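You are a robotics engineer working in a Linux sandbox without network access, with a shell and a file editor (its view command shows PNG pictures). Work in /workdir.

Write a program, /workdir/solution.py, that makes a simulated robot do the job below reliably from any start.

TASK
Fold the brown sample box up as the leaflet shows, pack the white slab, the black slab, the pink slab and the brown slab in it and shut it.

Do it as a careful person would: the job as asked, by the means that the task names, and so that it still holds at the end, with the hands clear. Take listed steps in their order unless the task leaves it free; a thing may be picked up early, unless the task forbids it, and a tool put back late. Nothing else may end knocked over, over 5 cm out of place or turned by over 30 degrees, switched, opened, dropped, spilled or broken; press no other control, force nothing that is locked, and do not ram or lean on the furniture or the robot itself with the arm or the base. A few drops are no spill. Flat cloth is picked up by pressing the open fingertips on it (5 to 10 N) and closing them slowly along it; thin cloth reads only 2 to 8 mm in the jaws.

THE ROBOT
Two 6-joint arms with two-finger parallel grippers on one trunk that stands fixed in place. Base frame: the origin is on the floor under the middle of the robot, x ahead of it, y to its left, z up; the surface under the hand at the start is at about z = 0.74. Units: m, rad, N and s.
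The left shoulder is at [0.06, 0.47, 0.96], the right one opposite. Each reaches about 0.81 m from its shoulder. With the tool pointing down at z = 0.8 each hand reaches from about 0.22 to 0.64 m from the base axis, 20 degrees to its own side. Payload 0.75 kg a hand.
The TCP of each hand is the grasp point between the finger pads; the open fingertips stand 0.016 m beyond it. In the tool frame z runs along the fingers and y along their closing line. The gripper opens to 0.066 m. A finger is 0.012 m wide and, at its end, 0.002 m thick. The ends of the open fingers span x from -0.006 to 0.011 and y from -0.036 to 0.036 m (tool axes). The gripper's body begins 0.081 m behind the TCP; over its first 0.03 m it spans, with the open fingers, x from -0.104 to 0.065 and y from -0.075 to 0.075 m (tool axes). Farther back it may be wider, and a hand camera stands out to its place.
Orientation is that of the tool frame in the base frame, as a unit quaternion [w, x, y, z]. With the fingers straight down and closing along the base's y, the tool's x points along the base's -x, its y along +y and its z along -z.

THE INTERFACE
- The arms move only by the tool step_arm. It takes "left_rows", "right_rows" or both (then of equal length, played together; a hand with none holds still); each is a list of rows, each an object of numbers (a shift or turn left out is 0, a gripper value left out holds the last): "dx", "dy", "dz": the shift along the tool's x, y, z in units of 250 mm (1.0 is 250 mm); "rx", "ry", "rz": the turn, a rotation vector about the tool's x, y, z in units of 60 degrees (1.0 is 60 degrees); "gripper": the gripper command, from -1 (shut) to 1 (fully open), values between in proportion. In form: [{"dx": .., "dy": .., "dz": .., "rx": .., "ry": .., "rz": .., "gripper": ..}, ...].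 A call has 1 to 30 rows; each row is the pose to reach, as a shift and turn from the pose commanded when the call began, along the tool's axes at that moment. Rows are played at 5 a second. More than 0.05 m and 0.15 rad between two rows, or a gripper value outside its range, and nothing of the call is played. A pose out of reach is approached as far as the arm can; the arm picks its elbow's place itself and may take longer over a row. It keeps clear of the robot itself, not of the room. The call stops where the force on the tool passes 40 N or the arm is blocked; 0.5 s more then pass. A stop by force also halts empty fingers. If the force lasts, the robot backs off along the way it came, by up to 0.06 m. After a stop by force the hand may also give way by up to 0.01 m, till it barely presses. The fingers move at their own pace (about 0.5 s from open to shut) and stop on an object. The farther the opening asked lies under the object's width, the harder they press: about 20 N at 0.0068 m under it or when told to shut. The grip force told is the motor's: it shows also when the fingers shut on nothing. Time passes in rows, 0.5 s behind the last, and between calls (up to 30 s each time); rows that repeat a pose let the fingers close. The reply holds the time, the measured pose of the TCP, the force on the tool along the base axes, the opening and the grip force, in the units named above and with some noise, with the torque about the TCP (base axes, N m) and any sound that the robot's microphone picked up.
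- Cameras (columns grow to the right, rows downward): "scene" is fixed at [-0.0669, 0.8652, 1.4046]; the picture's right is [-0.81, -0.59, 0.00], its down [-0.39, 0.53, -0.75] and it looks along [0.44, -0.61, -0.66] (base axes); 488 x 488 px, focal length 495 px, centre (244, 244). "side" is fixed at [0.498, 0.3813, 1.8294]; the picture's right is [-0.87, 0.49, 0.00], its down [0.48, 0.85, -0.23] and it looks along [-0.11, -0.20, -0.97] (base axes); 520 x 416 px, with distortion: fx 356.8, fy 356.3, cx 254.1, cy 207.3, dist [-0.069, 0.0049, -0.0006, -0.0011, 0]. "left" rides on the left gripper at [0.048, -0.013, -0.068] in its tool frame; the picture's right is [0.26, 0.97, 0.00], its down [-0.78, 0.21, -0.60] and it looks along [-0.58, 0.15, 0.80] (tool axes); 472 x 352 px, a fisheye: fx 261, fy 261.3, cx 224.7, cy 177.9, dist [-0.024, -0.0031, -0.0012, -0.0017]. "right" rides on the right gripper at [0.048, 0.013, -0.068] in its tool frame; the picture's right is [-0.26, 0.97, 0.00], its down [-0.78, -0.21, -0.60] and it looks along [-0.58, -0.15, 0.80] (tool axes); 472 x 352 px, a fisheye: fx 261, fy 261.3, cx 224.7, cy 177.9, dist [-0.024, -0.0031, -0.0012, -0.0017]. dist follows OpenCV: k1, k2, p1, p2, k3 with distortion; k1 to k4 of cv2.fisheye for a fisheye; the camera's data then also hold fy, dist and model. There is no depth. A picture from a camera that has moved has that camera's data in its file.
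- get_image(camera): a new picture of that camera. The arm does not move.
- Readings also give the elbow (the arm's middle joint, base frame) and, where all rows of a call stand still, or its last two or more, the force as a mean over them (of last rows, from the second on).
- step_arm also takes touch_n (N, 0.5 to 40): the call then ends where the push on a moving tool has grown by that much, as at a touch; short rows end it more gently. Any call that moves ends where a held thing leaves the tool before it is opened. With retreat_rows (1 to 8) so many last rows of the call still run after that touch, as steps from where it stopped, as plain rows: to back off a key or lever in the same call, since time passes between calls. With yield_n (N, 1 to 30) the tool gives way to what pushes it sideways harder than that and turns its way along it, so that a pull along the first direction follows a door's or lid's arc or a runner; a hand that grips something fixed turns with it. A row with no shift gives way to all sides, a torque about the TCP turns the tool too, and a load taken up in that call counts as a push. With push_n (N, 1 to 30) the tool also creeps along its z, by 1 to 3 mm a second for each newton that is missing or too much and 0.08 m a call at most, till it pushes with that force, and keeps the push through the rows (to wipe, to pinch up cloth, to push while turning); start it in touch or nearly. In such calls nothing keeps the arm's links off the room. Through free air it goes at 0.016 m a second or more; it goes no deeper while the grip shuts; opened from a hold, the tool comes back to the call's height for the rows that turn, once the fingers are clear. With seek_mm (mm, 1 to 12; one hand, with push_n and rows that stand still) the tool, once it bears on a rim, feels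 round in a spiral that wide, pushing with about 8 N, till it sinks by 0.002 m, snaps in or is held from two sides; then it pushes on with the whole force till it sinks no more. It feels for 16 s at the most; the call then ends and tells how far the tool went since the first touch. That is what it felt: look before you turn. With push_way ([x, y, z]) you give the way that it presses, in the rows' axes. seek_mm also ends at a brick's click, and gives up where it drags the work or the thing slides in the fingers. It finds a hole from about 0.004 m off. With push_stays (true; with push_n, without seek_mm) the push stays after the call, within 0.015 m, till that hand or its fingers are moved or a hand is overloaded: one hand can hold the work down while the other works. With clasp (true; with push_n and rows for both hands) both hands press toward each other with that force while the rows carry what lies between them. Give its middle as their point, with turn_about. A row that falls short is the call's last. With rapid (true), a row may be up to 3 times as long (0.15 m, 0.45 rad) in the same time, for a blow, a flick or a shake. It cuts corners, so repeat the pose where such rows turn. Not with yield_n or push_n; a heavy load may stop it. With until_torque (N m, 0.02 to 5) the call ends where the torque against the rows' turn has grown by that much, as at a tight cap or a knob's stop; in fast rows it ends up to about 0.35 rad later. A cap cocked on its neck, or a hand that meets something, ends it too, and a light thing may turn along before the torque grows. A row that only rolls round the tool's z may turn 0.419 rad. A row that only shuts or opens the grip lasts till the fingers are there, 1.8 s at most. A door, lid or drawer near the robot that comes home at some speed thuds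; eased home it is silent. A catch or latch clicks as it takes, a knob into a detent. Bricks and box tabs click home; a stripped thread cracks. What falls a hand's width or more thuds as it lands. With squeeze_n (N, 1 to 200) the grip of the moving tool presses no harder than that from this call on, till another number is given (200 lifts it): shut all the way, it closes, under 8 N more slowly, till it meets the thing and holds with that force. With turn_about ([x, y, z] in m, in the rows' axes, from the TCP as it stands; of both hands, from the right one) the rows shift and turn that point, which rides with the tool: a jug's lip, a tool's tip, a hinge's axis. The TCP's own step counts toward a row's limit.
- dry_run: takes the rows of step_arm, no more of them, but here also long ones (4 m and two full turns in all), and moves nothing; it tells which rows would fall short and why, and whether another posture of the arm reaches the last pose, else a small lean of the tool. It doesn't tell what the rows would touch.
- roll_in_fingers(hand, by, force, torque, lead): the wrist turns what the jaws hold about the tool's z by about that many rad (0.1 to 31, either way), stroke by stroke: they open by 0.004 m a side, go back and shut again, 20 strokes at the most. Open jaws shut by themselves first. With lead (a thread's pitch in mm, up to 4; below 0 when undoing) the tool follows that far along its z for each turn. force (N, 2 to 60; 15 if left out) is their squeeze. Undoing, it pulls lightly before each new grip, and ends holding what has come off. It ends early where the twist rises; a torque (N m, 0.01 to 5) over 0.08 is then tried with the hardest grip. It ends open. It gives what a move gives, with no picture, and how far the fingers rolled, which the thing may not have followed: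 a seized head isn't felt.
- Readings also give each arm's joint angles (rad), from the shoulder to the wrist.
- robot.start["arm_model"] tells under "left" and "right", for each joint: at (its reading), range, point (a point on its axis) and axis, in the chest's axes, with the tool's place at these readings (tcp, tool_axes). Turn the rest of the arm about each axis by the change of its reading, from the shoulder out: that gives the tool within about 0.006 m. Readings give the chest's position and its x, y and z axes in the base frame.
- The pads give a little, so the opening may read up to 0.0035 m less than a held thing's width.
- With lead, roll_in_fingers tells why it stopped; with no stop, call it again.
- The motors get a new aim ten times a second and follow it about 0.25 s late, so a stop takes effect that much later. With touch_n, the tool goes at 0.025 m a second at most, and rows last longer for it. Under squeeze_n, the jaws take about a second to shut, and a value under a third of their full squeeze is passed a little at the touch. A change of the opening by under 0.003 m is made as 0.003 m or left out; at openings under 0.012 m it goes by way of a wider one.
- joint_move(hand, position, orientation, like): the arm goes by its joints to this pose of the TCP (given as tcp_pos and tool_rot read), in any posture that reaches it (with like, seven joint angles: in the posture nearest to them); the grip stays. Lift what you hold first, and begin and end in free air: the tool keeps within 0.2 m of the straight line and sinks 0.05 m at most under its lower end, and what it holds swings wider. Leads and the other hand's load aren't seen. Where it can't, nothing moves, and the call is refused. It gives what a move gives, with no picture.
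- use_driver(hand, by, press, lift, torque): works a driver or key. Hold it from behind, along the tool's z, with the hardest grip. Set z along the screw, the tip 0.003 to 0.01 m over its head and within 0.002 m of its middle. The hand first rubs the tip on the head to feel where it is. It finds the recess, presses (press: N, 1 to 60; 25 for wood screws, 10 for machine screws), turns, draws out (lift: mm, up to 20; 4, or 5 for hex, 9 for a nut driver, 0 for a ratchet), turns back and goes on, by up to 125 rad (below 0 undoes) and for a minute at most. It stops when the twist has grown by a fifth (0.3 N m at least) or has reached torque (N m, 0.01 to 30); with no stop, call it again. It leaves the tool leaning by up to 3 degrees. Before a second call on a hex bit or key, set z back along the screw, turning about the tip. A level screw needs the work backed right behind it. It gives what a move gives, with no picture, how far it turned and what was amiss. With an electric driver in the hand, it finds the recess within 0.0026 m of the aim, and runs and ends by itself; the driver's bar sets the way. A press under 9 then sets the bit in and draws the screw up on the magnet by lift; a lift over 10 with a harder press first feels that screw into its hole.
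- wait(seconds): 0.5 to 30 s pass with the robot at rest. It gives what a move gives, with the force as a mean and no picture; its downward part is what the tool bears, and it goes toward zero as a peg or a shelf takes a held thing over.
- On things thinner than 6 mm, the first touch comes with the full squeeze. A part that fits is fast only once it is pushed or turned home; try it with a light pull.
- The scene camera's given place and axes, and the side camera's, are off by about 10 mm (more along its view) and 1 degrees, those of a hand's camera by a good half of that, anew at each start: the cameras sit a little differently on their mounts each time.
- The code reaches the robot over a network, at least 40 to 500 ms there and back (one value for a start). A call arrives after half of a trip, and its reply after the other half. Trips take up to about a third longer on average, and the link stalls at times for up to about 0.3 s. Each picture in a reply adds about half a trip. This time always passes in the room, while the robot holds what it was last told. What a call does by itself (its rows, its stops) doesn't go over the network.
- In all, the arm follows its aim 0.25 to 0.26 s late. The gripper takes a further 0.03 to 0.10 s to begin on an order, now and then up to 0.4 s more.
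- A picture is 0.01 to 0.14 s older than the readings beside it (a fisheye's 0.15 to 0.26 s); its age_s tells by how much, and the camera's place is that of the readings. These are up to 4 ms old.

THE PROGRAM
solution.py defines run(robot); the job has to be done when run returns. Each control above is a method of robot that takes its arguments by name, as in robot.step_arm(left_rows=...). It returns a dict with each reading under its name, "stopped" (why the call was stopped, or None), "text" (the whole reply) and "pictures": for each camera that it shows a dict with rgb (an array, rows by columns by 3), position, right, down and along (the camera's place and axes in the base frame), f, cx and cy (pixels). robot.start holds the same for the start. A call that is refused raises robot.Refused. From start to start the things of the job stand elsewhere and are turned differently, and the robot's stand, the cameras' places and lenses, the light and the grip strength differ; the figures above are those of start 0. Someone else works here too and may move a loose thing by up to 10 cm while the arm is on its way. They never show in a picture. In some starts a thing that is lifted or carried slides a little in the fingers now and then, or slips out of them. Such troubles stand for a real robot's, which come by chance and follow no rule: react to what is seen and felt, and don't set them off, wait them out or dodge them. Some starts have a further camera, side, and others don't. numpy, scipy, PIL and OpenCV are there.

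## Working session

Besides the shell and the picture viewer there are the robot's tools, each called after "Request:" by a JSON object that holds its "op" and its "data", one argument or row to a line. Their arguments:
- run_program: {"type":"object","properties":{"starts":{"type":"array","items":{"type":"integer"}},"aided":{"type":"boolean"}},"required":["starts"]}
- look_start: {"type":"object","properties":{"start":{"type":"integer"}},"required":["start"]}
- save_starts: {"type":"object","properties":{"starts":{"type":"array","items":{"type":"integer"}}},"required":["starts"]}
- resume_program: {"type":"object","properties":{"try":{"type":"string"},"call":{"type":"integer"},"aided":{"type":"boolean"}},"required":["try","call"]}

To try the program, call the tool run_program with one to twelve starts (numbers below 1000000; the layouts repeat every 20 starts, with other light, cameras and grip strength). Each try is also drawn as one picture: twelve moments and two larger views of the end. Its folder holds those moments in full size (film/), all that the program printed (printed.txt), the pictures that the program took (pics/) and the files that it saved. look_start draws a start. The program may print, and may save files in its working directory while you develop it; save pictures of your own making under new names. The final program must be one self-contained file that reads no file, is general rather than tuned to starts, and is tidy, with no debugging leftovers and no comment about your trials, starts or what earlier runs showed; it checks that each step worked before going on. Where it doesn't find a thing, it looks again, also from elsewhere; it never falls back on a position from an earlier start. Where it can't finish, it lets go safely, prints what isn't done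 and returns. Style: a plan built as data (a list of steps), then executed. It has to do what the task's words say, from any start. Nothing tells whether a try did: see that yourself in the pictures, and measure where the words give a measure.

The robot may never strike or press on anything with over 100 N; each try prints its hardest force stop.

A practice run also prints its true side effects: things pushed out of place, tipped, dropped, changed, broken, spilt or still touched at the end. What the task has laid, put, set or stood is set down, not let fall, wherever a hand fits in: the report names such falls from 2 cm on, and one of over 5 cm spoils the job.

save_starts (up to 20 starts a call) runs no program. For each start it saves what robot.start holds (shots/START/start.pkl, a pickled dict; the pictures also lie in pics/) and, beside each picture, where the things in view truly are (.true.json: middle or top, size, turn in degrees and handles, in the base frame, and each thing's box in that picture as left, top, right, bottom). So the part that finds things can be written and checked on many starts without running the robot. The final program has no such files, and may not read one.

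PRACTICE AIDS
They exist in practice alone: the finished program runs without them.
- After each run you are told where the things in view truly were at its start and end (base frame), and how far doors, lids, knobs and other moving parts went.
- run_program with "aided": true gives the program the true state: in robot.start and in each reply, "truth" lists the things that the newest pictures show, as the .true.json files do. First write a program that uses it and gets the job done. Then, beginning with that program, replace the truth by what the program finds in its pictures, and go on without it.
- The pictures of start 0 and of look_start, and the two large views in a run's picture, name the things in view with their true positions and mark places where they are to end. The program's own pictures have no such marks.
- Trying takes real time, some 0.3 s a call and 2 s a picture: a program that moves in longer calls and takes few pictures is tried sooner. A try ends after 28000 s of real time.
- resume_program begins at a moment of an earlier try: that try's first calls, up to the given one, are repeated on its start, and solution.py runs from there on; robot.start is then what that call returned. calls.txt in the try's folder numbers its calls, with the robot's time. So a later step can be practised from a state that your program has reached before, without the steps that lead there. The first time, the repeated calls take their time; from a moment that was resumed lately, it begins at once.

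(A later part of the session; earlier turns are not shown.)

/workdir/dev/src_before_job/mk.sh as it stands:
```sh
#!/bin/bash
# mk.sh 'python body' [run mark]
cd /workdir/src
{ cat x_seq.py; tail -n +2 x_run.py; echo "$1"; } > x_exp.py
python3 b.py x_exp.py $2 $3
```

```bash
cd /workdir/src; cat f_scripts.py
```

```text
# ---------------------------------------------------------------- scripts: the moves of each step
# A script takes the box as it stands, s (1 or -1: which way round the tool is), and the place to leave the box at.
# It returns its moves and the box as it should be afterwards.

CARD_HELD, EAR_HELD, WALL_HELD, SLAB_HELD = (0.0008, 0.006), (0.035, 0.05), (0.005, 0.016), (0.044, 0.054)
SIDE_PLACE = {-1: (0.412, 0.33, 0.0), 1: (0.37, 0.33, 0.0)}
EAR_PLACE = {-1: (0.43, 0.34, 0.0), 1: (0.37, 0.33, 0.0)}
FRONT_PLACE = (0.36, 0.35, -0.05)
LID_PLACE = {-1: (0.425, 0.23, -0.02), 1: (0.385, 0.23, 0.0)}
PACK_PLACE = (0.375, 0.25, 0.0)
RELAY = (0.287, 0.075)


def named(panel, sx):
    return panel + ("+" if sx > 0 else "-")


def sprung(angle):
    """What is left of a fold when the card has sprung back."""
    return 0.55 * (angle - 11)


def tool(z, y):
    return np.array([np.cross(y, z), y, z]).T


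def at(tip, R, gap, finger=0, press=0.0):
    """The pose that puts the tip of a finger (1 or -1), or the middle between the tips (0), at a point."""
    return Pose(tip - R @ np.array([TIP_X, finger * gap / 2, TIP]), R, gap, press)


def before(pose, distance):
    return pose._replace(p=pose.p - pose.R[:, 2] * distance, press=0.0)


def raised(pose, height):
    return pose._replace(p=pose.p + EZ * height)


def arc(pose, crease, start, end, press=0.0):
    point, axis = crease
    turns = [turn(axis, a) for a in np.linspace(start, end, math.ceil(abs(end - start) / 5 + 1e-6) + 1)[1:]]
    return [Pose(point + M @ (pose.p - point), M @ pose.R, pose.gap, press) for M in turns]


def on_panel(box, s, name, spot, way):
    """The shut jaws on a panel's faces; the tips' spot and the fingers' way are given in the flat blank."""
    R = box.frames[name][0]
    return at(box.on(name, spot), tool(R @ unit(flat(way)), s * R[:, 2]), 0.0)


def pinch(pose, gap, distance, holds=CARD_HELD):
    opened = pose._replace(gap=gap)
    return [Move([before(opened, distance), opened], step=0.01), Move([pose] * 3, holds=holds)]


def held(path, holds=CARD_HELD):
    return Move(path, holds=holds)


def carried(pose, box, place):
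    M = Rz(place[2] - box.place[2])
    return pose._replace(p=flat(place) + M @ (pose.p - flat(box.place)), R=M @ pose.R, press=0.0)


def release(pose, gap, distance):
    opened = pose._replace(gap=gap, press=0.0)
    return Move([opened, opened, before(opened, distance)])


def leave_at(place, box, moves, gap, distance=0.04):
    """The moves, then the box slid to its place and let go."""
    there = carried(moves[-1].path[-1], box, place)
    return moves + [Move([there], step=0.012, turn=0.05, holds=moves[-1].holds), release(there, gap, distance)]


def drag_blank(box, s, place):
    """Slides the box along under the open fingertips."""
    pose = at(box.point(0, 0.03, CARD), tool(-EZ, s * box.way(0, 1)), OPEN)
    there = carried(pose, box, place)
    return [Move([before(pose, 0.03), pose, pose._replace(press=5)], step=0.006),
            Move([there._replace(press=5)], step=0.012, turn=0.05),
            Move([there, before(there, 0.03)])], box.changed(place=place)


def drag_by_side(box, s, place, sx):
    grip = on_panel(box, s, named("side", sx), (sx * 0.122, 0), (-sx, 0))
    return leave_at(place, box, pinch(grip, 0.025, 0.04), 0.02), box.changed(place=place)


def lift_side(box, s, place, sx):
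    """Takes a back ear between the slit and its outer edge, and rolls the side up off the table."""
    side, gap = named("side", sx), 0.054
    seat = at(box.point(sx * (0.0932 + gap / 2), 0.122), turn(box.way(0, sx), 0.5) @ tool(-EZ, s * box.way(sx, 0)), gap)
    roll = arc(seat._replace(gap=0.0), box.crease(side), 0, 52)
    roll = [raised(pose, 0.006 * (i + 1) / len(roll)) for i, pose in enumerate(roll)]
    loose = roll[-1]._replace(p=roll[-1].p + roll[-1].R[:, 1] * s * 0.003)
    return [Move([seat, seat._replace(press=6)], step=0.004),
            Move([seat._replace(gap=0.0, press=6)] * 2, squeeze=22, holds=EAR_HELD),
            Move(roll, squeeze=22, holds=EAR_HELD),
            release(loose, 0.05, 0.04)], box.changed({side: sprung(50)})


def scoop(box, s, name, width, slope, depth, lean=0, slack=0.006, holds=CARD_HELD):
    """The moves that close the jaws round a slanting panel's edge, so that it rises to the slope of the fingers."""
    hinge, axis = box.crease(name)
    out = box.frames[PANELS[name][0]][0] @ flat(PANELS[name][2])
    up = turn(axis, slope) @ out
    under = np.cross(up, axis)
    R, now = turn(under, lean) @ tool(-up, s * under), min(box.angles[name], slope)
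    deep = min(depth, ((hinge + turn(axis, now) @ out * width)[2] - TABLE - 0.004) / up[2])

    def closing(angle, slack=0.0):
        edge, slant = hinge + turn(axis, angle) @ out * width, math.radians(slope - angle)
        gap = min(OPEN, deep * abs(math.tan(slant)) + CARD / math.cos(slant) + 2 * slack)
        return at(edge - up * deep + under * (slack + CARD / 2 * math.cos(slant)), R, gap, s)

    start, path = closing(now, slack), [closing(angle) for angle in np.linspace(now, slope, 7)]
    return [Move([before(start, deep + 0.015), start], step=0.01),
            Move(path + [path[-1]._replace(gap=0.0)] * 2, step=0.008, holds=holds)]


def raise_side(box, s, place, sx, lean):
    """Takes the lifted side by its very edge, and folds it so far that the jaws can get a deeper hold."""
    side, upright, edge_held = named("side", sx), 85, (CARD_HELD[0], 0.016)
    moves = scoop(box, s, side, 0.0503, upright, 0.016, lean, holds=edge_held)
    grip, crease = moves[-1].path[-1], box.crease(side)
    moves += [held(arc(grip, crease, 0, 115 - upright) + arc(grip, crease, 115 - upright, 68 - upright), edge_held)]
    return moves + [release(moves[-1].path[-1], 0.036, 0.03)], box.changed({side: 45})


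def fold_side(box, s, place, sx, lean):
    """Brings the box to its place and overfolds the side; it springs back a little less each time."""
    side, upright, moved = named("side", sx), 85, box.changed(place=SIDE_PLACE[sx])
    moves = scoop(box, s, side, 0.0503, upright, 0.023, lean)
    grip, crease = carried(moves[-1].path[-1], box, moved.place), moved.crease(side)
    cycle = arc(grip, crease, 78 - upright, 143 - upright, 3) + arc(grip, crease, 143 - upright, 78 - upright)
    moves += [Move([grip], step=0.012, turn=0.05, holds=CARD_HELD)] + [held(cycle)] * 4
    return leave_at(place, moved, moves, 0.03), box.changed({side: 78}, place)


def fold_ear(box, s, place, sx, sy):
    ear, most = named("back ear" if sy > 0 else "front ear", sx), 163
    grip, crease, now = on_panel(box, s, ear, (sx * 0.125, sy * 0.138), (-sx, 0)), box.crease(ear), box.angles[ear]
    moves = pinch(grip, 0.025, 0.03) + [held(arc(grip, crease, 0, most - now)),
                                        held(arc(grip, crease, most - now, sprung(most) + 6 - now))]
    return leave_at(place, box, moves, 0.02), box.changed({ear: sprung(most)}, place)


def lift_front(box, s, place, sx):
    """Tips the box forward over the front crease by a front ear, so that the table lifts the front wall."""
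    ear, crease = named("front ear", sx), box.crease("front")
    grip = on_panel(box, s, ear, (sx * 0.112, -0.116), box.frames[ear][0].T @ -EZ)
    moves = pinch(grip, 0.025, 0.04) + [held(arc(grip, crease, 0, -56, 4)), held(arc(grip, crease, -56, 0))]
    return leave_at(place, box, moves, 0.02), box.changed({"front": sprung(53)}, place)


def raise_front(box, s, place):
    """Takes the lifted front wall from its free end and folds it up against the ears."""
    slope, crease = 42, box.crease("front")
    moves = scoop(box, s, "front", 0.107, slope, 0.064)
    grip = moves[-1].path[-1]
    moves += [held(arc(grip, crease, 0, 97 - slope, 2)), held(arc(grip, crease, 97 - slope, 46 - slope))]
    return leave_at(place, box, moves, 0.02, 0.07), box.changed({"front": 44}, place)


def on_inner_wall(box, s, angles, along, lean, gap, finger=0, press=0.0):
    """The tips, or one tip, `along` the inner wall with front wall, wall top and inner wall at these angles."""
    shape = box.changed(zip(("front", "rim", "inner"), angles))
    R = shape.frames["inner"][0]
    tip = shape.on("inner", (0, PANELS["inner"][1][1] - along)) - R[:, 2] * abs(finger) * CARD / 2
    return at(tip, turn(box.way(-1, 0), lean) @ tool(-EZ, s * box.way(0, -1)), gap, s * finger, press)


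def curled(box, s, start, end, along, press=0.0):
    return [on_inner_wall(box, s, angles, along, sum(angles) - 90, 0.0, 0, press)
            for angles in np.linspace(start, end, 9)[1:]]


def front_angles(box):
    return [box.angles[name] for name in ("front", "rim", "inner")]


def fold_rim(box, s, place):
    """Grips across the inner wall's crease, so that only the wall top's crease can bend, and curls it over."""
    along, now = -0.0045, front_angles(box)
    grip = on_inner_wall(box, s, now, along, sum(now) - 90, 0.0)
    keys = [now, (65, 30, 0), (70, 92, 0), (48, 46, 2)]
    moves = pinch(grip, 0.02, 0.065) + [held(curled(box, s, a, b, along, press))
                                        for a, b, press in zip(keys, keys[1:], (6, 6, 0))]
    return moves + [release(moves[-1].path[-1], 0.02, 0.065)], box.changed({"front": 46, "rim": 37, "inner": 0})


def fold_inner_wall(box, s, place):
    """Dragging the box by its inner wall stands the front wall up against the ears, so that the wall top comes
    down on them from above. The hand then changes from the outer finger to the inner one while it holds the wall
    down, and squeezes it against the front wall, leaning so that the tabs can drop into their slots."""
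    now, near, far = front_angles(box), 0.020, 0.033
    dragged = [box.changed(place=[*box.point(0, Y)[:2], box.place[2]]) for Y in (0, 0.014, 0.022)]
    on_wall = partial(on_inner_wall, dragged[-1], s)

    def astride(height, lean, gap, press=0.0):
        R = turn(box.way(-1, 0), lean) @ tool(-EZ, s * box.way(0, -1))
        return at(dragged[-1].point(0, -0.098, height), R, gap, s, press)

    def squeezing(*poses):
        return Move([pose._replace(gap=0.0) for pose in poses], step=0.003, turn=0.04)

    def gripping(shape, angles, press):
        return on_inner_wall(shape, s, angles, near, sum(angles) - 90, 0.0, 0, press)

    return pinch(gripping(box, now, 0), 0.024, 0.045) + [
        held(curled(box, s, now, (72, 64, 6), near)),
        Move([gripping(box, (80, 60, 2), 10), gripping(dragged[1], (92, 48, -3), 13)], step=0.003, holds=CARD_HELD),
        Move([gripping(dragged[2], (92, 68, 3), 10)], step=0.003, holds=CARD_HELD),
        Move([on_wall((88, 71, 7), near, 70, 0.014, 1, 6)] * 2),
        Move([on_wall((89, 79, 10), near, 35, 0.030, 1, 7), on_wall((90, 86, 11), near, -15, 0.036, 1, 8)],
             in_step=True),
        Move([on_wall((90, 86, 11), near, -15, 0.013, 1, 8)], step=0.0018, in_step=True),
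        Move([on_wall((90, 86, 11), near, 7, 0.013, 1, 8), on_wall((90, 87, 13), far, 20, 0.013, -1, 7)]),
        Move([on_wall((90, 87, 13), far, 20, 0.058, -1, 7)], step=0.0018, in_step=True),
        Move([on_wall((90, 88, 28), far, 3, 0.050, -1, 8), on_wall((90, 88, 36), far, 0, 0.042, -1, 8),
              on_wall((90, 88, 52), far, 0, 0.032, -1, 8)], step=0.003, in_step=True),
        Move([astride(0.028, 0, 0.028), astride(0.016, 0, 0.026)], step=0.003, turn=0.04),
        squeezing(astride(0.016, 0, 0.022), astride(0.017, -6, 0.02), astride(0.017, -9, 0.014)),
        squeezing(astride(0.016, 0, 0.010, 5), astride(0.015, 10, 0.010, 10)),
        Move([astride(0.011, 10, 0.021, 6)] * 2, step=0.001),
        release(astride(0.012, 10, 0.021), 0.04, 0.05),
    ], dragged[-1].changed(LOCKED)


def press_rim(box, s, place):
    """Presses the wall top with both fingertips till the tabs click into their slots."""
    pose = at(box.point(0, -0.0925, 0.055), tool(-EZ, s * box.way(1, 0)), OPEN)
    return [Move([before(pose, 0.02), pose], step=0.01),
            Move([pose._replace(press=10)] * 2), Move([pose._replace(press=21)] * 2),
            Move([pose, before(pose, 0.03)])], box.changed({"rim": 90, "inner": 90})


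def raise_back(box, s, place):
    """Tips the box backward over the back crease by its front wall, with the crease just off the table."""
    grip, crease = at(box.point(0, -0.093, 0.018), tool(-EZ, s * box.way(0, -1)), 0.0), box.crease("back")
    tipping = [raised(pose, 0.004) for pose in arc(grip, crease, 0, -90)]
    stages = [tipping[:9], tipping[8:11], tipping[10:13], tipping[12:], tipping[::-1] + [grip]]
    moves = pinch(grip, 0.035, 0.05, WALL_HELD) + [held(stage + stage[-1:], WALL_HELD) for stage in stages]
    return leave_at(place, box, moves, 0.04, 0.05), box.changed({**LOCKED, "back": 23}, place)


def raise_wing(box, s, place, sx):
    wing = named("wing", sx)
    grip = on_panel(box, s, wing, (sx * 0.110, 0.290), (-sx * 0.05, -1))
    crease, now = box.crease(wing), box.angles[wing]
    moves = pinch(grip, 0.035, 0.04) + [held(arc(grip, crease, 0, 95 - now)),
                                        held(arc(grip, crease, 95 - now, 46 - now))]
    return moves + [release(moves[-1].path[-1], 0.025, 0.04)], box.changed({wing: 44})


def overfold(box, s, place, sx):
    """Lays the lid on the table and folds a wing as far as the jaws can. Then the jaws open and the hand rises
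    upright, while the outer fingertip presses the wing flat."""
    wing, depth = named("wing", sx), 0.014
    slope = max(78, box.angles[wing])

    def pose(lift, angle, hand, gap=0.0, press=0.0):
        shape = box.changed({"back": box.angles["back"] * lift, "lid": box.angles["lid"] * lift, wing: angle})
        R = shape.frames[wing][0]
        tip = shape.on(wing, (sx * (0.130 - depth), 0.24)) - R[:, 2] * bool(gap) * CARD / 2
        R = turn(shape.crease(wing)[1], hand - angle) @ tool(-sx * R[:, 0], -s * R[:, 2])
        return at(tip, R, gap, s * bool(gap), press)

    moves = scoop(box, s, wing, 0.0432, slope, depth, slack=0.011) + [
        held([pose(1 - k, angle, angle) for k, angle in np.linspace((0, slope), (1, 90), 7)[1:]]),
        held([pose(0, angle, angle, 0.0, 3) for angle in np.linspace(90, 145, 12)[1:]]),
        Move([pose(0, 158, 141, 0.012, 9)], step=0.004, in_step=True),
        Move([pose(0, 163, 115, 0.018, 9)], step=0.004, in_step=True),
        Move([pose(0, 170, 92, 0.028, 9)], step=0.004, in_step=True),
        Move([pose(0, 180, 92, 0.028, 10)] * 2, step=0.004),
        Move([pose(0, angle, 92, 0.028, press) for angle, press in ((165, 6), (145, 4), (125, 2), (105, 1))], step=0.006),
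        held([pose(0, 92, 92)] * 3),
        held([pose(k, 92, 92) for k in np.linspace(0, 1, 6)[1:]])]
    return leave_at(place, box, moves, 0.03), box.changed({wing: 91}, place)


def raise_flap(box, s, place):
    """Folds the flap no farther than square: its spring is what will keep the lid shut."""
    slope, crease = 30, box.crease("flap")
    moves = scoop(box, s, "flap", 0.0432, slope, 0.02, slack=0.012)
    grip = moves[-1].path[-1]
    moves += [held(arc(grip, crease, 0, 102 - slope)), held(arc(grip, crease, 102 - slope, 58 - slope))]
    return leave_at(place, box, moves, 0.03), box.changed({"flap": 52}, place)


def shut_lid(box, s, place):
    """The rear finger pushes the lid over, the front finger tucks the flap in, and the lid is pressed home."""
    side, (back, lid, flap) = box.way(1, 0), (box.angles[name] for name in ("back", "lid", "flap"))

    def pushing(back, lid, lean=0, gap=OPEN, press=0.0, behind=0.0):
        corner = box.changed({"back": back, "lid": lid}).crease("flap")[0]
        tip = corner + turn(side, max(90, back + lid)) @ box.way(0, -0.020, -CARD / 2 - behind)
        return at(tip, turn(side, lean) @ tool(-EZ, s * box.way(0, 1)), gap, s, press)

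    def tucking(lid, flap, down):
        span = turn(side, 88 + lid) @ (box.way(0, 0.020, CARD / 2) + turn(side, flap) @ box.way(0, down, -CARD / 2))
        return pushing(88, lid, math.degrees(math.atan2(-span[2], span @ box.way(0, -1))), np.linalg.norm(span))

    start, home = pushing(back, lid, behind=0.012), pushing(88, 92, 0, 0.05)
    return [Move([before(start, 0.07), start], step=0.015),
            Move([pushing(angle, lid) for angle in np.linspace(back, 88, 10)], step=0.015),
            Move([pushing(88, angle) for angle in np.linspace(lid, 72, 12)], step=0.015),
            Move([tucking(72, flap - 10, 0.031)], step=0.005),
            Move([tucking(72, flap, 0.031), tucking(72, 75, 0.031)], step=0.003, turn=0.04, in_step=True),
            Move([tucking(73, 102, 0.031)], step=0.003, turn=0.04, in_step=True),
            Move([tucking(78, 102, 0.028)], step=0.003, turn=0.04, in_step=True),
            Move([tucking(82, 99, 0.021)], step=0.003, in_step=True),
            Move([pushing(88, 84, 20, 0.04), pushing(88, 86, 0, 0.05)], step=0.004, in_step=True),
            Move([home._replace(press=6), home._replace(press=10), home._replace(press=10)], step=0.004),
            Move([home, raised(home, 0.02)], step=0.005),
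            Move([raised(home, 0.21)._replace(gap=OPEN)])], box.changed({"back": 86, "lid": 94, "flap": 86})


def across_slab(place, s, lean, roll):
    """The shut jaws across a slab's short side, leaning about its short and its long axis."""
    short, long, _ = Rz(place[2]).T
    R = turn(short, lean) @ turn(long, roll) @ tool(-EZ, s * short)
    return at(flat(place, place[3] + 0.0105 + abs(roll) / 3000) + R[:, 2] * 0.005, R, 0.0)


def take_slab(place, clear, s, lean, roll):
    """Grips a slab and lifts its foot to the height `clear`."""
    grip = across_slab(place, s, lean, roll)
    return pinch(grip, OPEN, 0.065, SLAB_HELD) + [Move([raised(grip, clear - place[3])], step=0.012, holds=SLAB_HELD)]


def set_slab(goal, clear, s, lean, roll):
    """Carries the slab over to the goal and sets it down there."""
    down = across_slab(goal, s, lean, roll)
    return [Move([raised(down, clear - goal[3])], step=0.02, holds=SLAB_HELD),
            Move([raised(down, 0.008), down._replace(press=2), down._replace(press=2)], step=0.008, holds=SLAB_HELD),
            release(down, 0.06, 0.065)]
```

```bash
cd /workdir/src; cat g_work.py h_job.py i_plan.py
```

```text
# ---------------------------------------------------------------- carrying scripts out

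DOWN = np.diag([-1.0, 1.0, -1.0])
LOW_THINGS = 0.775
HIGH = {"left": Pose(np.array([0.33, 0.28, 1.06]), Ry(0.25) @ DOWN, OPEN),
        "right": Pose(np.array([0.33, -0.30, 1.0]), DOWN, OPEN)}


class Worker:
    """Takes the hands to where scripts begin, and plays the scripts."""

    def __init__(self, robot):
        self.world = World()
        self.body = Body(robot, self.world)
        self.arms = self.body.arms
        self.doubts = []

    def picture(self, camera):
        picture = self.body.robot.get_image(camera=camera)["pictures"][camera]
        return View(camera, picture, *((self.arms[camera].q, self.arms[camera].gap) if camera in HANDS else ()))

    def box_points(self):
        """Points of the box, and of the other shapes that it may have till it has been seen again."""
        return np.vstack([carry(shape.frames, MARK)[::3] for shape in [self.world.box] + self.doubts])

    def clearance(self, pose, box_points):
        """How far the gripper is above everything that stands on the table."""
        points = hull(pose)
        near = np.linalg.norm(points[:, None, :2] - box_points[:, :2], axis=2) < 0.07
        return min(np.min(points[:, 2] - np.where(near, box_points[:, 2], LOW_THINGS).max(1).clip(LOW_THINGS)),
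                   0.1 - 50 * max(cramped(pose), on_platform(pose)))

    def route(self, hand, q):
        """The lowest poses over the hand and over the posture q that a straight way in the joints joins freely."""
        arm, box_points = self.arms[hand], self.box_points()
        ends = []
        for start in (arm.last.q, q):
            poses, qs = [arm.pose_at(start, arm.last.gap)], [start]
            for _ in range(14):
                pose = raised(poses[-1], 0.02)
                while not arm.postures(pose):
                    pose = pose._replace(p=pose.p + 0.005 * unit(SHOULDER[hand] - pose.p + HAND * pose.R[:, 2]))
                poses.append(pose)
            lowest = next((i for i, pose in enumerate(poses) if self.clearance(pose, box_points) > 0.02), 14)
            ends.append([(pose, arm.follow(poses[:i + 1], start)[-1]) for i, pose in enumerate(poses) if i >= lowest])
        ways = []
        for (i, (up, qa)), (j, (over, qb)) in product(*(list(enumerate(end))[::2] for end in ends)):
            if leeway(np.array([qa, qb])) > 0.02:
                free = min(self.clearance(arm.pose_at(between_q, OPEN), box_points)
                           for between_q in np.linspace(qa, qb, 13))
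                ways.append((max(0, 0.02 - free) * 1000 + i + j, up, qb))
                if ways[-1][0] == 0:
                    break
        if not ways:
            raise Failed("the %s hand has no way there" % hand)
        return min(ways, key=lambda way: way[0])[1:]

    def reach(self, hand, pose, q):
        """Up, across and down to the pose, in the posture q."""
        arm = self.arms[hand]
        up, across = self.route(hand, q)
        if np.linalg.norm(up.p - arm.aim.p) > 0.005:
            self.body.play(hand, Move([up]))
        self.body.travel(hand, across)
        self.body.play(hand, Move([arm.aim._replace(gap=pose.gap), pose, pose]))
        arm.trim()

    def choose(self, hand, scripts, easy=0.0):
        """Of several ways to do a thing (each a list of moves), the one that suits the arm, and its first posture."""
        cost, index, q = self.arms[hand].easiest(scripts, easy)
        if cost > 8:
            raise NoRoom("the %s hand has no room to work there" % hand)
        return index, q

    def go(self, hand, poses):
        """Goes to the first of the poses that suits the arm."""
        for pose in poses:
            cost, _, q = self.arms[hand].easiest([[Move([pose])]])
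            if cost < 2:
                return self.reach(hand, pose, q)
        raise Failed("the %s hand has no room to look from there" % hand)

    def let_go(self, hand):
        """Opens the jaws and draws them back; where they are caught, opens them wider and draws them up."""
        arm = self.arms[hand]
        try:
            self.body.play(hand, release(arm.aim, min(OPEN, max(arm.gap + 0.01, 0.02)), 0.04))
        except Failed:
            pose = arm.aim._replace(gap=min(OPEN, arm.gap + 0.015))
            self.body.play(hand, Move([pose, pose, raised(pose, 0.05)], step=0.01))

    def play(self, hand, moves):
        try:
            for move in moves:
                self.body.play(hand, move)
        except Failed:
            self.let_go(hand)
            raise

    def creep_to(self, pose, q):
        """Comes to just above the pose so that no joint turns back, and none slips, on the rest of the way."""
        arm = self.arms["left"]
        self.reach("left", raised(pose, 0.04), arm.follow([raised(pose, h) for h in (0.02, 0.04)], q)[-1])
        way = arm.solve(raised(pose, 0.009), q) - q
        way = np.where(way < 0, -1, 1) * np.maximum(np.abs(way), [0.006, 0.006, 0.006, 0.004, 0.006, 0.004])
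        for multiples, gain in (((3, 2), 0.5), ((1, 1), 0.7)):
            self.body.play("left", Move([arm.pose_at(q + way * k, pose.gap) for k in multiples]))
            arm.trim(gain)
        arm.last = arm.last._replace(q=arm.q.copy())

    def view_of(self, hand, target, heading, height=0.15):
        """A picture of a point, with the fingers straight down and the camera looking along the heading."""
        box_points = self.box_points()

        def pose_for(heading):
            for rise in np.arange(0, 0.2, 0.02):
                p = target + Rz(heading) @ np.array([-0.68, 0, 1]) * (height + rise)
                pose = Pose(np.r_[np.clip(p[0], 0.27, 0.52), p[1:]], Rz(heading) @ DOWN, OPEN)
                if self.clearance(pose, box_points) > 0.025:
                    break
            return pose

        poses = [pose_for(heading + change) for change in (0, 0.3, -0.3, 0.6, -0.6)]
        self.go(hand, [pose._replace(p=pose.p + k * (HIGH[hand].p - pose.p)) for k in (0, 0.3, 0.6) for pose in poses])
        return self.picture(hand)


# ---------------------------------------------------------------- the job

HEADINGS = np.radians([-45, 45, 135])
LEANS = {"left": [(0, 0), (8, 0), (-8, 0), (20, 0), (-20, 0)],
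         "right": [(lean * a, roll * b) for roll in (0, 7, 12) for lean in (10, 20, 31)
                   for a in (1, -1) for b in (1, -1)[:1 + roll]]}


class Job(Worker):
    """Finds the things, does the steps, and sees how they came out."""

    def __init__(self, robot):
        super().__init__(robot)
        self.moved, self.packed = False, set()

    # ------------------------------------------------------------ finding the box

    def find_blank(self):
        """Finds the flat blank, and on it the errors of the left arm and of the cameras."""
        world = self.world
        self.go("right", [HIGH["right"]])
        for _ in range(3):
            scene = self.picture("scene")
            world.search([scene], np.array([0.39, 0.24, 0.1]), 0.2, 0.8, 0.01, 0.06)
            world.fit([scene], {"box": (world.x["box"], (0.05, 0.05, 0.1)), "scene": (0, LENS_SPREAD)}, (6, 4, 3, 2))
            views = []
            for X, Y, Z, heading, lean in ((0, 0, .16, 0, (0, 0)), (0, -.08, .10, -1.2, (.35, 0)),
                                           (-.04, .08, .10, -1.9, (-.3, .2)), (0, .2, .10, -.6, (-.3, -.3)),
                                           (.02, 0, .09, .6, (0, -.4)), (-.06, -.03, .09, -.3, (.2, .3))):
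                p, R = world.box.point(X, Y, Z), rot(flat(lean)) @ Rz(heading) @ DOWN
                p[0] = np.clip(p[0], 0.29, 0.46)
                self.go("left", [Pose(p + k * (HIGH["left"].p - p), R, OPEN) for k in (0, 0.2, 0.4, 0.7)])
                views.append(self.picture("left"))
            world.learn_mount(views)
            world.search(views[:3], world.x["box"], 0.05, 0.15, 0.005, 0.03)
            fit = world.fit(views, {"box": (world.x["box"].copy(), (0.05, 0.05, 0.1)), "left": (0, ARM_SPREAD)},
                            (24, 16, 12, 8, 5, 3, 2))
            if fit.share > 0.8:
                world.fit([scene], {"box": (world.x["box"].copy(), 1e-5), "scene": (0, LENS_SPREAD)}, (10, 6, 4, 3, 2))
                return fit
            world.x.update(left=np.zeros(11), scene=np.zeros(6))
            self.go("left", [HIGH["left"]])
        raise Lost("the flat box is not to be seen")

    def find_box(self, guesses):
        """From high up, finds roughly where the box stands; returns the guesses of its shape, moved there."""
        world = self.world
        self.doubts = [guess.changed(place=guess.place + (x, y, 0))
                       for guess in guesses[:2] for x, y in product((-0.05, 0.05), repeat=2)] + guesses
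        self.go("left", [HIGH["left"]])
        views, middle, found = [self.picture("scene"), self.picture("left")], np.mean([g.place for g in guesses], 0), []
        for guess in guesses[:2]:
            world.box = guess
            found.append((world.search(views, middle, 0.18, 0.8, 0.01, 0.06), world.x["box"]))
        return [guess.changed(place=max(found, key=lambda f: f[0])[1]) for guess in guesses]

    def survey(self, guesses, loose=(), sure=True):
        """Looks at the box from all round and fits its place and shape."""
        middle = np.mean([np.mean(PANELS[name][3], 0)[1] for name in loose or ["base"]])
        for least in (0.6, 0.5, 0.45):
            self.doubts = guesses = guesses if sure else self.find_box(guesses)
            self.world.box = guesses[0]
            target = guesses[0].point(0, np.clip(0.8 * middle, -0.04, 0.2), 0.02 + 0.05 * (middle > 0.15))
            views = [self.view_of("left", target, heading) for heading in HEADINGS]
            if self.world.settle(views, guesses, loose).share > least:
                self.doubts = []
                return views
            sure = False
        raise Lost("the box is not to be seen")

    def look_closely(self):
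        """From just before a script begins: whether the box is still there."""
        world, box = self.world, self.world.box
        fit = world.fit([self.picture("left")], {"box": (box.place, (0.002, 0.002, 0.01))}, (8, 5, 3, 2))
        there = fit.share > 0.55 and math.dist(box.place[:2], world.x["box"][:2]) < 0.008
        if not there:
            world.box = box
        return there

    # ------------------------------------------------------------ folding

    def fold(self, scripts, loose, leave, exact=False, sprung_back=None):
        """Carries out, with the left hand, the one of the scripts that suits it, and looks at the outcome.
        `sprung_back` holds the angles that the creases go to where the fold does not hold."""
        scripts = [partial(script, s=s, place=leave) for script in scripts for s in (1, -1)]
        was = self.world.box
        index, q = self.choose("left", [script(was)[0] for script in scripts])
        first = scripts[index](was)[0][0].path[0]
        try:
            self.creep_to(first, q) if exact else self.reach("left", first, q)
            if not self.look_closely() and not self.moved:
                raise Failed("the box is not where it was")
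        except Failed:
            self.survey([was], sure=False)
            self.moved = math.dist(was.place[:2], self.world.x["box"][:2]) < 0.005
            raise
        self.moved, was = False, self.world.box
        moves, after = scripts[index](was)
        undone = was.changed(sprung_back or {})
        try:
            self.play("left", moves)
        except Failed:
            self.survey([undone, after, was], loose, sure=False)
            raise
        self.survey([after, undone.changed(place=after.place)], loose)

    def slide(self, place):
        sides = [partial(drag_by_side, sx=sx) for sx in (1, -1) if self.world.box.angles[named("side", sx)] > 60]
        self.fold(sides or [drag_blank], (), place)

    def put_in_place(self, place):
        """Slides the box to where a step needs it, if it stands far from there."""
        off = self.world.x["box"] - place
        if math.hypot(*off[:2]) > 0.022 or abs(off[2]) > 0.12:
            self.slide(place)

    def effort(self, sx):
        """How awkward it is to begin with this side."""
        lifted = self.world.box.changed({named("side", sx): 22})
        lifts = [lift_side(lifted, s, None, sx)[0] for s in (1, -1)]
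        folds = [raise_side(lifted, s, None, sx, lean)[0] for s in (1, -1) for lean in (0, 15, -15)]
        return max(self.arms["left"].easiest(lifts)[0], self.arms["left"].easiest(folds)[0])

    def lift(self, step, leave, sx):
        if self.effort(sx) > 6:
            self.put_in_place(step.place)
        self.fold([partial(lift_side, sx=sx)], [named("side", sx)], leave, exact=True)

    def stand_up(self, step, leave, sx, script):
        try:
            self.fold([partial(script, sx=sx, lean=lean) for lean in (0, 15, -15)], [named("side", sx)], leave)
        except NoRoom:
            self.slide(step.place)
            raise

    def bend(self, step, leave, scripts, loose, sprung_back=None):
        self.put_in_place(step.place)
        try:
            self.fold(scripts, loose, leave, sprung_back=sprung_back)
        except NoRoom:
            self.slide(step.place)
            raise

    def lock(self, step, leave):
        self.bend(step, leave, [fold_inner_wall], ["front", "rim", "inner"], {"front": 48, "rim": 43, "inner": 20})
        if self.world.box.angles["front"] > 80:
            self.world.box = self.world.box.changed(LOCKED)

    def is_bent(self, **least):
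        return all(self.world.box.angles[name] > angle for name, angle in least.items())

    # ------------------------------------------------------------ packing

    def find_slabs(self, step, leave):
        """Finds the slabs on their board, and on them the errors of the right arm and its camera."""
        world, views = self.world, []
        self.go("left", [HIGH["left"]])
        world.x["right"] = np.zeros(11)
        for x, y, heading in ((0.31, -0.10, 0.9), (0.33, -0.10, 0.0), (0.36, -0.23, -0.2)):
            self.go("right", [Pose(np.array([x, y, 1.0]), Rz(heading) @ DOWN, OPEN)])
            views.append(self.picture("right"))
        world.learn_mount(views)
        found = {name: max((world.spot_slab(view, name, (0.47, -0.15), 0.25) for view in views), key=lambda f: f[0])[1]
                 for name in SLABS}
        middle = np.median(list(found.values()), 0)
        for heading, lean in ((0.9, -0.25), (-0.6, -0.1), (0.2, -0.45)):
            R = Rz(heading) @ Ry(lean) @ DOWN
            p = flat(middle, BOARD) - 0.17 * R @ unit([-0.25, 0, 1])
            self.go("right", [Pose(p + k * (HIGH["right"].p - p), R, OPEN) for k in (0, 0.2, 0.4, 0.6)])
            views.append(self.picture("right"))
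        world.learn_mount(views)
        world.x.update(found)
        priors = {name: (place.copy(), (0.05, 0.05, 0.3, 0.0005)) for name, place in found.items()}
        fit = world.fit(views[1:], dict(priors, right=(0, ARM_SPREAD)), (24, 16, 12, 8, 5, 3, 2))
        if fit.share < 0.6:
            for name in SLABS:
                del world.x[name]
            raise Failed("the slabs are not clearly seen")
        return fit

    def knows_slabs(self):
        return all(name in self.world.x for name in SLABS)

    def see_slab(self, hand, name):
        """Looks for the slab round the place where it should be; returns how far it lies from there."""
        world, view, old = self.world, self.picture(hand), self.world.x[name]
        score, place = world.spot_slab(view, name, old, 0.12, old[3])
        if score < 0.25:
            raise Failed("the %s slab is not where it should be" % name)
        world.x[name] = np.r_[place[:2], old[2] + wrapped(place[2] - old[2], math.pi), old[3]]
        world.fit([view], {name: (world.x[name].copy(), (0.02, 0.02, 0.2, 0.005))})
        return math.dist(old[:2], world.x[name][:2])

    def seek_slab(self, name, places):
        """Looks for a slab round each of the places in turn, from higher up and from two sides."""
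        world = self.world
        for place in places:
            hand, other = HANDS if place[1] > 0.03 else HANDS[::-1]
            self.go(other, [HIGH[other]])
            views = [self.view_of(hand, flat(place, TABLE), heading + 0.7 * SIGNS[hand][0], 0.17)
                     for heading in (-0.6, 0.6)]
            score, found = max((world.spot_slab(view, name, place, 0.16, TABLE + CARD) for view in views),
                               key=lambda f: f[0])
            if score > 0.3:
                world.x[name] = found
                if world.fit(views, {name: (found.copy(), (0.02, 0.02, 0.2, 0.01))}).share > 0.4:
                    return
        raise Lost("the %s slab is not to be seen" % name)

    def carry_slab(self, hand, name, goal, clear):
        """Takes a slab to the goal, and sees that it lies there."""
        world, arm, origin = self.world, self.arms[hand], self.world.x[name]
        grips = [(goal + (0, 0, half, 0), dict(clear=clear, s=s, lean=lean, roll=roll))
                 for lean, roll in LEANS[hand] for s in (1, -1) for half in (0, math.pi)]
        index, q = self.choose(hand, (take_slab(origin, **way) + set_slab(end, **way) for end, way in grips), 1.2)
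        goal, way = grips[index]
        try:
            self.reach(hand, take_slab(origin, **way)[0].path[0], q)
            if self.see_slab(hand, name) > 0.015:
                return self.carry_slab(hand, name, goal, clear)
            origin = world.x[name]
            try:
                for move in take_slab(origin, **way) + set_slab(goal, **way):
                    self.body.play(hand, move)
            except Failed:
                if SLAB_HELD[0] < arm.gap < SLAB_HELD[1]:
                    self.play(hand, [Move([raised(arm.aim, 0.02)])] + set_slab(origin, **way))
                else:
                    self.let_go(hand)
                raise
            world.x[name] = goal
            self.see_slab(hand, name)
        except Failed:
            self.seek_slab(name, [arm.aim.p, origin, goal])
            raise

    def fetch(self, step, leave, name):
        """The right hand sets the slab down within the left hand's reach."""
        self.go("right", [HIGH["right"]])
        self.survey([self.world.box])
        self.put_in_place(step.place)
        self.go("left", [HIGH["left"]])
        self.carry_slab("right", name, np.array([*RELAY, 0, TABLE]), 0.783)

    def is_fetched(self, name):
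        return self.world.x[name][1] > RELAY[1] - 0.04

    def pack(self, step, leave, name):
        self.go("right", [HIGH["right"]])
        self.survey([self.world.box])
        box = self.world.box
        self.carry_slab("left", name, np.r_[box.point(*SLABS[name].bed)[:2], box.place[2], TABLE + CARD], 0.812)
        if math.dist(self.world.box.own(self.world.x[name]), SLABS[name].bed) < 0.015:
            self.packed.add(name)

    def is_packed(self, name):
        return name in self.packed

    def shut(self, step, leave):
        self.survey([self.world.box], ["back", "lid", "flap"])
        self.bend(step, leave, [shut_lid], ["back", "lid"], {"back": 48, "lid": 54})


# ---------------------------------------------------------------- the plan

# A step: its stage, its title, where the box is to stand for it, how it is done, and how it is told that it is done.
Step = namedtuple("Step", "stage title place do done")
TRIES = 6


def bent(crease, least):
    return partial(Job.is_bent, **{crease: least})


def bending(stage, title, place, scripts, creases, least):
    """A step that is done when the first of its creases stands at more than the least angle."""
    return Step(stage, title, place, partial(Job.bend, scripts=scripts, loose=creases), bent(creases[0], least))


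def plan(first):
    """The job in the leaflet's order; `first` is the side to begin with."""
    steps, where = [], {-1: "near", 1: "far"}
    for sx in (first, -first):
        side = named("side", sx)
        steps += [Step("sides", "lift the %s side" % where[sx], SIDE_PLACE[-1], partial(Job.lift, sx=sx),
                       bent(side, 14))]
        steps += [Step("sides", "%s the %s side up" % (verb, where[sx]), SIDE_PLACE[sx],
                       partial(Job.stand_up, sx=sx, script=script), bent(side, least))
                  for verb, script, least in (("bend", raise_side, 31), ("fold", fold_side, 68))]
    for sx, (sy, ear) in product((-first, first), ((-1, "front ear"), (1, "back ear"))):
        steps += [bending("ears", "fold the %s %s in" % (where[sx], ear), EAR_PLACE[sx],
                          [partial(fold_ear, sx=sx, sy=sy)], [named(ear, sx)], 62)]
    steps += [
        bending("front", "lift the front wall", FRONT_PLACE, [partial(lift_front, sx=sx) for sx in (-1, 1)], ["front"], 17),
        bending("front", "raise the front wall", FRONT_PLACE, [raise_front], ["front"], 33),
        bending("front", "fold the wall top over", FRONT_PLACE, [fold_rim], ["rim", "front"], 25),
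        Step("front", "fold the inner wall down", FRONT_PLACE, Job.lock, bent("front", 80)),
        bending("back", "raise the back wall", FRONT_PLACE, [raise_back], ["back", "lid"], 13),
        Step("back", "press the tabs home", LID_PLACE[1], partial(Job.bend, scripts=[press_rim], loose=["back", "lid"]),
             bent("rim", 84))]
    steps += [bending("lid", "raise the %s wing" % where[sx], LID_PLACE[sx], [partial(raise_wing, sx=sx)],
                      [named("wing", sx)], 33) for sx in (1, -1)]
    steps += [bending("lid", "fold the flap in", LID_PLACE[-1], [raise_flap], ["flap"], 40)]
    steps += [bending("lid", "fold the %s wing in" % where[sx], LID_PLACE[sx], [partial(overfold, sx=sx)],
                      [named("wing", sx)], 83) for sx in (-1, 1)]
    steps += [Step("slabs", "find the slabs", PACK_PLACE, Job.find_slabs, Job.knows_slabs)]
    for name in SLABS:
        steps += [Step(name, "fetch the %s slab" % name, PACK_PLACE, partial(Job.fetch, name=name),
                       partial(Job.is_fetched, name=name)),
                  Step(name, "pack the %s slab" % name, PACK_PLACE, partial(Job.pack, name=name),
                       partial(Job.is_packed, name=name))]
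    return steps + [Step("shut", "shut the lid", PACK_PLACE, Job.shut, partial(Job.is_bent, back=75, lid=82))]


def execute(job, steps):
    """Stage by stage, takes up the first step that is not done; `steps` keeps what remains."""
    tries = Counter()
    while steps:
        stage = [step for step in steps if step.stage == steps[0].stage]
        step = next((step for step in stage if not step.done(job)), None)
        if step is None:
            del steps[:len(stage)]
            continue
        tries[step.title] += 1
        if tries[step.title] > TRIES:
            raise Failed("could not %s" % step.title)
        try:
            step.do(job, step, (steps[steps.index(step) + 1:] or [step])[0].place)
        except Failed as trouble:
            print("Trouble at '%s': %s" % (step.title, trouble))


def run(robot):
    job, steps = Job(robot), plan(-1)
    try:
        job.find_blank()
        steps = plan(min((1, -1), key=job.effort))
        execute(job, steps)
        print("The box is folded, packed and shut.")
    except (Failed, Lost) as trouble:
        print("Stopped: %s. Not done: %s." % (trouble, "; ".join(step.title for step in steps)))
```

```bash
cd /workdir/src; cat dev.py mk.sh b.py lib.py t_job.py
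```

```text
# ================= development harness (not part of the final program)
import pickle, base64, time, traceback
np.set_printoptions(linewidth=200, suppress=True, precision=1)
TRUE = {'left side': 'side-', 'right side': 'side+', 'left front ear': 'front ear-', 'right front ear': 'front ear+', 'left back ear': 'back ear-', 'right back ear': 'back ear+',
        'front wall': 'front', 'wall top': 'rim', 'inner wall': 'inner', 'back wall': 'back', 'lid': 'lid', 'lid flap': 'flap', 'left lid wing': 'wing-', 'right lid wing': 'wing+'}
ABBR = {'side-': 'S-', 'side+': 'S+', 'front ear-': 'FE-', 'front ear+': 'FE+', 'back ear-': 'BE-', 'back ear+': 'BE+', 'front': 'F', 'rim': 'R', 'inner': 'I', 'back': 'B', 'lid': 'L', 'flap': 'FL', 'wing-': 'W-', 'wing+': 'W+'}
class Spy:
    def __init__(self, robot):
        self.r, self.n, self.start, self.Refused, self.truth, self.heard = robot, 0, robot.start, robot.Refused, {}, ''
        self.note(robot.start)
    def note(self, r):
        self.truth.update({t['name']: t for t in r.get('truth', [])})
        self.heard += ' '.join(re.findall(r'heard: .*', r.get('text', '')))
    def __getattr__(self, k):
        f = getattr(self.r, k)
        def call(*a, **kw):
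            r = f(*a, **kw); self.n += 1; self.note(r); return r
        return call
LOG = open('log.txt', 'w') if 'run' in globals() and not globals().get('OFFLINE') else None
def log(*a):
    LOG.write(' '.join(map(str, a)) + '\n'); LOG.flush()
class Dev(Job):
    KEEP = ('first', 'moved', 'packed', 'doubts_')
    def __init__(self, robot):
        super().__init__(Spy(robot)); self.spy = self.body.robot; self.nsaved = 0; self.shown = {}; self.gauge = None; self.title = 'start'; self.t0 = time.time(); self.doubts_ = None
        play = self.body.play
        def logged(hand, move):
            try: play(hand, move)
            finally:
                note(hand, 'in' if self.inside else 'free')
                if self.inside: self.say('  .', hand)
        self.joint_log = []; travel = self.body.travel
        def note(hand, kind):
            a = self.arms[hand]; self.joint_log.append((hand, kind, self.title, a.last.q.copy(), a.last.side.copy(), a.last.press, a.bias.copy(), a.q.copy(), a.gap, tuple(a.last.command)))
        def travelled(hand, q): travel(hand, q); note(hand, 'travel')
        self.body.play = logged; self.body.travel = travelled; self.inside = False
        if STATE:
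            d = pickle.loads(base64.b64decode(STATE))
            self.spy.n, self.gauge = d['n'], d['gauge']; self.spy.truth = {**d['truth'], **self.spy.truth}
            self.world.x.update(d['x']); self.world.mount = d['mount']
            for k, v in d.get('more', {}).items(): setattr(self, k, v)
            for h, a in self.arms.items(): a.bias, a.last = d['arms'][h][0], Row(*d['arms'][h][1])
    def mark(self):
        pickle.dump(dict(n=self.spy.n, gauge=self.gauge, truth=self.spy.truth, x=self.world.x, mount=self.world.mount, more={k: getattr(self, k, None) for k in self.KEEP},
                         arms={h: (a.bias, tuple(a.last)) for h, a in self.arms.items()}), open('mark_%d.pkl' % self.spy.n, 'wb'))
    def play(self, hand, moves):
        self.inside = True
        try: super().play(hand, moves)
        finally: self.inside = False
    def tplace(self):
        b = self.spy.truth['brown sample box']; return np.array([b['centre'][0], b['centre'][1], math.radians(b['yaw'])])
    def tangles(self):
        return {n: self.spy.truth['brown sample box ' + k]['now'] for k, n in TRUE.items() if 'brown sample box ' + k in self.spy.truth}
    def tbox(self):
        if 'brown sample box' not in self.spy.truth: return None
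        if self.gauge is None: self.gauge = self.tplace(), self.world.x['box'].copy()
        t0, b0 = self.gauge
        return self.world.box.changed(self.tangles(), b0 + np.r_[(Rz(b0[2] - t0[2]) @ flat(self.tplace() - t0))[:2], (self.tplace() - t0)[2]])
    def say(self, tag, hand='left'):
        a = self.arms[hand]; s = ''
        if 'brown sample box' in self.spy.truth:
            b = self.spy.truth['brown sample box']; A = self.tangles()
            s = 'box %d,%d y%d' % (*(np.array(b['centre'][:2]) * 1000).round(), b['yaw']) + (' t%d' % b['tilt'] if b['tilt'] else '')
            s += ''.join(' %s=%.0f' % (ABBR[k], v) for k, v in A.items() if abs(v - self.shown.get(k, 0)) > 2.5)
            self.shown.update({k: v for k, v in A.items() if abs(v - self.shown.get(k, 0)) > 2.5})
        if tag == '  .': tag += ' e%s F%s g%.1f' % (((a.pose_at(a.q, 0).p - a.aim.p) * 1000).round().astype(int), np.round(self.body.reply[hand + '_wrist_force']).astype(int), a.gap * 1000)
        log(tag, '|', s, self.spy.heard); self.spy.heard = ''
    def keep(self, tag, views, **more):
        t = self.tbox(); self.nsaved += 1
        pickle.dump(dict(tag=tag, title=self.title, views=[(v.name, v.lens, v.joints, v.gap) for v in views], x={k: x.copy() for k, x in self.world.x.items()}, mount=dict(self.world.mount),
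                         true=t and (t.place, t.angles), truth=dict(self.spy.truth), **more), open('views_%03d.pkl' % self.nsaved, 'wb'))
    def picture(self, camera):
        v = super().picture(camera); self.recent = (getattr(self, 'recent', []) + [v])[-8:]; return v
    def survey(self, guesses, loose=(), sure=True):
        settle = self.world.settle
        def watched(views, guesses, loose):
            fit = settle(views, guesses, loose); b, t = self.world.box, self.tbox()
            self.keep('survey', views, guesses=[(g.place, g.angles) for g in guesses], loose=list(loose))
            self.say('  survey#%d q%.2f %s' % (self.nsaved, fit.share, ' '.join('%s%.0f' % (ABBR[k], b.angles[k]) for k in loose)) + (' d%s %s' % (((b.place - t.place) * [1000, 1000, 57]).round().astype(int),
                     ' '.join('%s%+.0f' % (ABBR[k], b.angles[k] - t.angles[k]) for k in CREASES if abs(b.angles[k] - t.angles[k]) > 4)) if t else ''))
            return fit
        self.world.settle = watched
        try: return super().survey(guesses, loose, sure)
        finally: del self.world.settle
    def find_box(self, guesses):
        g = super().find_box(guesses); t = self.tbox(); self.keep('find', self.recent[-2:], guesses=[(g.place, g.angles) for g in guesses])
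        self.say('  find#%d %s' % (self.nsaved, t and (g[0].place - t.place) * [1000, 1000, 57])); return g
    def look_closely(self):
        o = self.world.x['box'].copy(); r = super().look_closely(); r2 = (self.world.x['box'] - o) * [1000, 1000, 57]; self.keep('standoff', self.recent[-1:]); self.say('  standoff#%d %s %s' % (self.nsaved, r, r2)); return r
    def slab(self, name):
        t = self.spy.truth.get(name + ' slab')
        return '%s est %s' % (name, self.world.x[name] * [1000, 1000, 57.3, 1000]) + (' true %s y%d t%d' % (np.array(t['centre']) * 1000, t['yaw'], t['tilt']) if t else '')
    def see_slab(self, hand, name):
        old = self.world.x[name].copy()
        try: return super().see_slab(hand, name)
        finally: self.keep('see', self.recent[-1:], name=name, old=old); self.say('  see#%d %s %s' % (self.nsaved, hand, self.slab(name)))
    def seek_slab(self, name, places):
        try: return super().seek_slab(name, places)
        finally: self.keep('seek', self.recent[-2:], name=name); self.say('  seek#%d %s' % (self.nsaved, self.slab(name)))
def run(robot):
    W = Dev(robot); steps = plan(-1)
    def wrap(step):
        def do(job, step_, leave):
            W.title = step.title; W.mark(); log('== %s (mark %d, %.0f s)' % (step.title, W.spy.n, time.time() - W.t0))
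            try: return step.do(job, step, leave)
            except Failed as e: log('  FAILED', e); raise Failed('@%d ' % W.spy.n + str(e)[-90:])
            finally:
                if step.stage == 'slabs' and W.knows_slabs(): W.keep('slabs', W.recent[-6:]); [log('  ', W.slab(k)) for k in SLABS]
        return step._replace(do=do)
    try:
        if not STATE:
            fit = W.find_blank(); W.tbox(); W.keep('blank', W.recent[-7:]); W.say('calib %.2f %s efforts %.1f %.1f' % (fit.share, W.world.x['left'] * 1000, W.effort(1), W.effort(-1))); W.first = min((1, -1), key=W.effort)
        steps = [wrap(s) for s in plan(W.first)]
        steps = steps[:next((i + 1 for i, s in enumerate(steps) if s.title == UNTIL), len(steps))]
        execute(W, steps); print('DONE', end=' ')
    except (Failed, Lost) as e: print('STOPPED', e)
    except Exception: print(traceback.format_exc()[-900:])
    pickle.dump(W.joint_log, open('joints.pkl', 'wb')); W.picture('scene'); W.say('end'); print('%d calls %.0f s' % (W.spy.n, time.time() - W.t0))
UNTIL = None
#!/bin/bash
# mk.sh 'python body' [run mark]
cd /workdir/src
echo "$1" > x_exp.py
python3 b.py x_exp.py $2 $3
import sys,glob,base64,pickle,py_compile,os
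# usage: b.py exp.py [run mark]   |   b.py final
os.chdir('/workdir/src')
src=''.join(open(f).read() for f in sorted(glob.glob('[a-z]_*.py')) if not f.startswith(('t_','x_')))
if sys.argv[1]!='final':
    state=None
    if len(sys.argv)>2:
        f=sorted(glob.glob('../runs/*%s*/mark_%s.pkl'%(sys.argv[2],sys.argv[3])))[-1]
        raw=open(f,'rb').read(); state=base64.b64encode(raw); print(f.split('/')[2],'call',pickle.loads(raw)['n'])
    src+='\nSTATE = %r\n'%state+open('dev.py').read()+open(sys.argv[1]).read()
open('../solution.py','w').write(src)
py_compile.compile('../solution.py',doraise=True)
import glob as _g, pickle, sys
STATE=None; OFFLINE=True
exec(compile(''.join(open(f).read() for f in sorted(_g.glob('/workdir/src/[a-z]_*.py')) if not f.split('/')[-1].startswith(('t_','x_')))+open('/workdir/src/dev.py').read(),'lib','exec'))
class Fake:
    """kinematic stand-in for the robot"""
    class Refused(Exception): pass
    def __init__(s,n=11): s.start=pickle.load(open(f'/workdir/shots/{n}/start.pkl','rb'))
def fake(n=11):
    W=Job(Fake(n)); W.rows=0
    def play(hand,move):
        a=W.arms[hand]; r=a.rows(move); W.rows+=len(r); a.last=r[-1]; a.q=a.last.q; W.track+=[x.q for x in r]
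    def travel(hand,q):
        a=W.arms[hand]; a.last=a.row(a.last,q,a.last.gap,0.); a.q=q
    W.track=[]; W.body.play,W.body.travel=play,travel; W.at_start=lambda c:None
    return W
# kinematic check of the whole job with a blind stand-in robot
from lib import *
import json,glob
from multiprocessing import Pool
def one(n):
    rng=np.random.default_rng(n); out=[]
    T={t['name']:t for f in glob.glob(f'../shots/{n%20}/pics/*.true.json') for t in json.load(open(f))['things']}; b=T['brown sample box']
    W=fake(n%20); W.world.x['left']=rng.normal(size=11)*ARM_SPREAD*[.1,.7,.7,1,1,1,.1,.1,.5,1,1]
    W.world.box=W.world.box.changed(place=np.array((*b['centre'][:2],np.radians(b['yaw'])))+rng.normal(size=3)*[.008,.008,.02])
    W.picture=lambda c:None; W.look_closely=lambda:True; W.see_slab=lambda h,n:0
    def settle(v,g,l): W.world.box=g[0].changed(place=g[0].place+rng.normal(size=3)*[.003,.003,.02]); return Fit(1,1)
    W.world.settle=settle
    for k in SLABS: W.world.x[k]=np.array([*T[k+' slab']['centre'][:2],np.radians(T[k+' slab']['yaw']),BOARD])
    t=time.time(); steps=plan(min((1,-1),key=W.effort))
    try: W.go('right',[HIGH['right']]); execute(W,steps); return n,'ok',W.rows,round(time.time()-t)
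    except (Failed,Lost) as e: return n,str(e)
if __name__=='__main__':
    for r in Pool(2).map(one,map(int,sys.argv[1:])): print(r)
```

```bash
cd /workdir/src; ./mk.sh "UNTIL='press the tabs home'"
```

```text
(no output)
```

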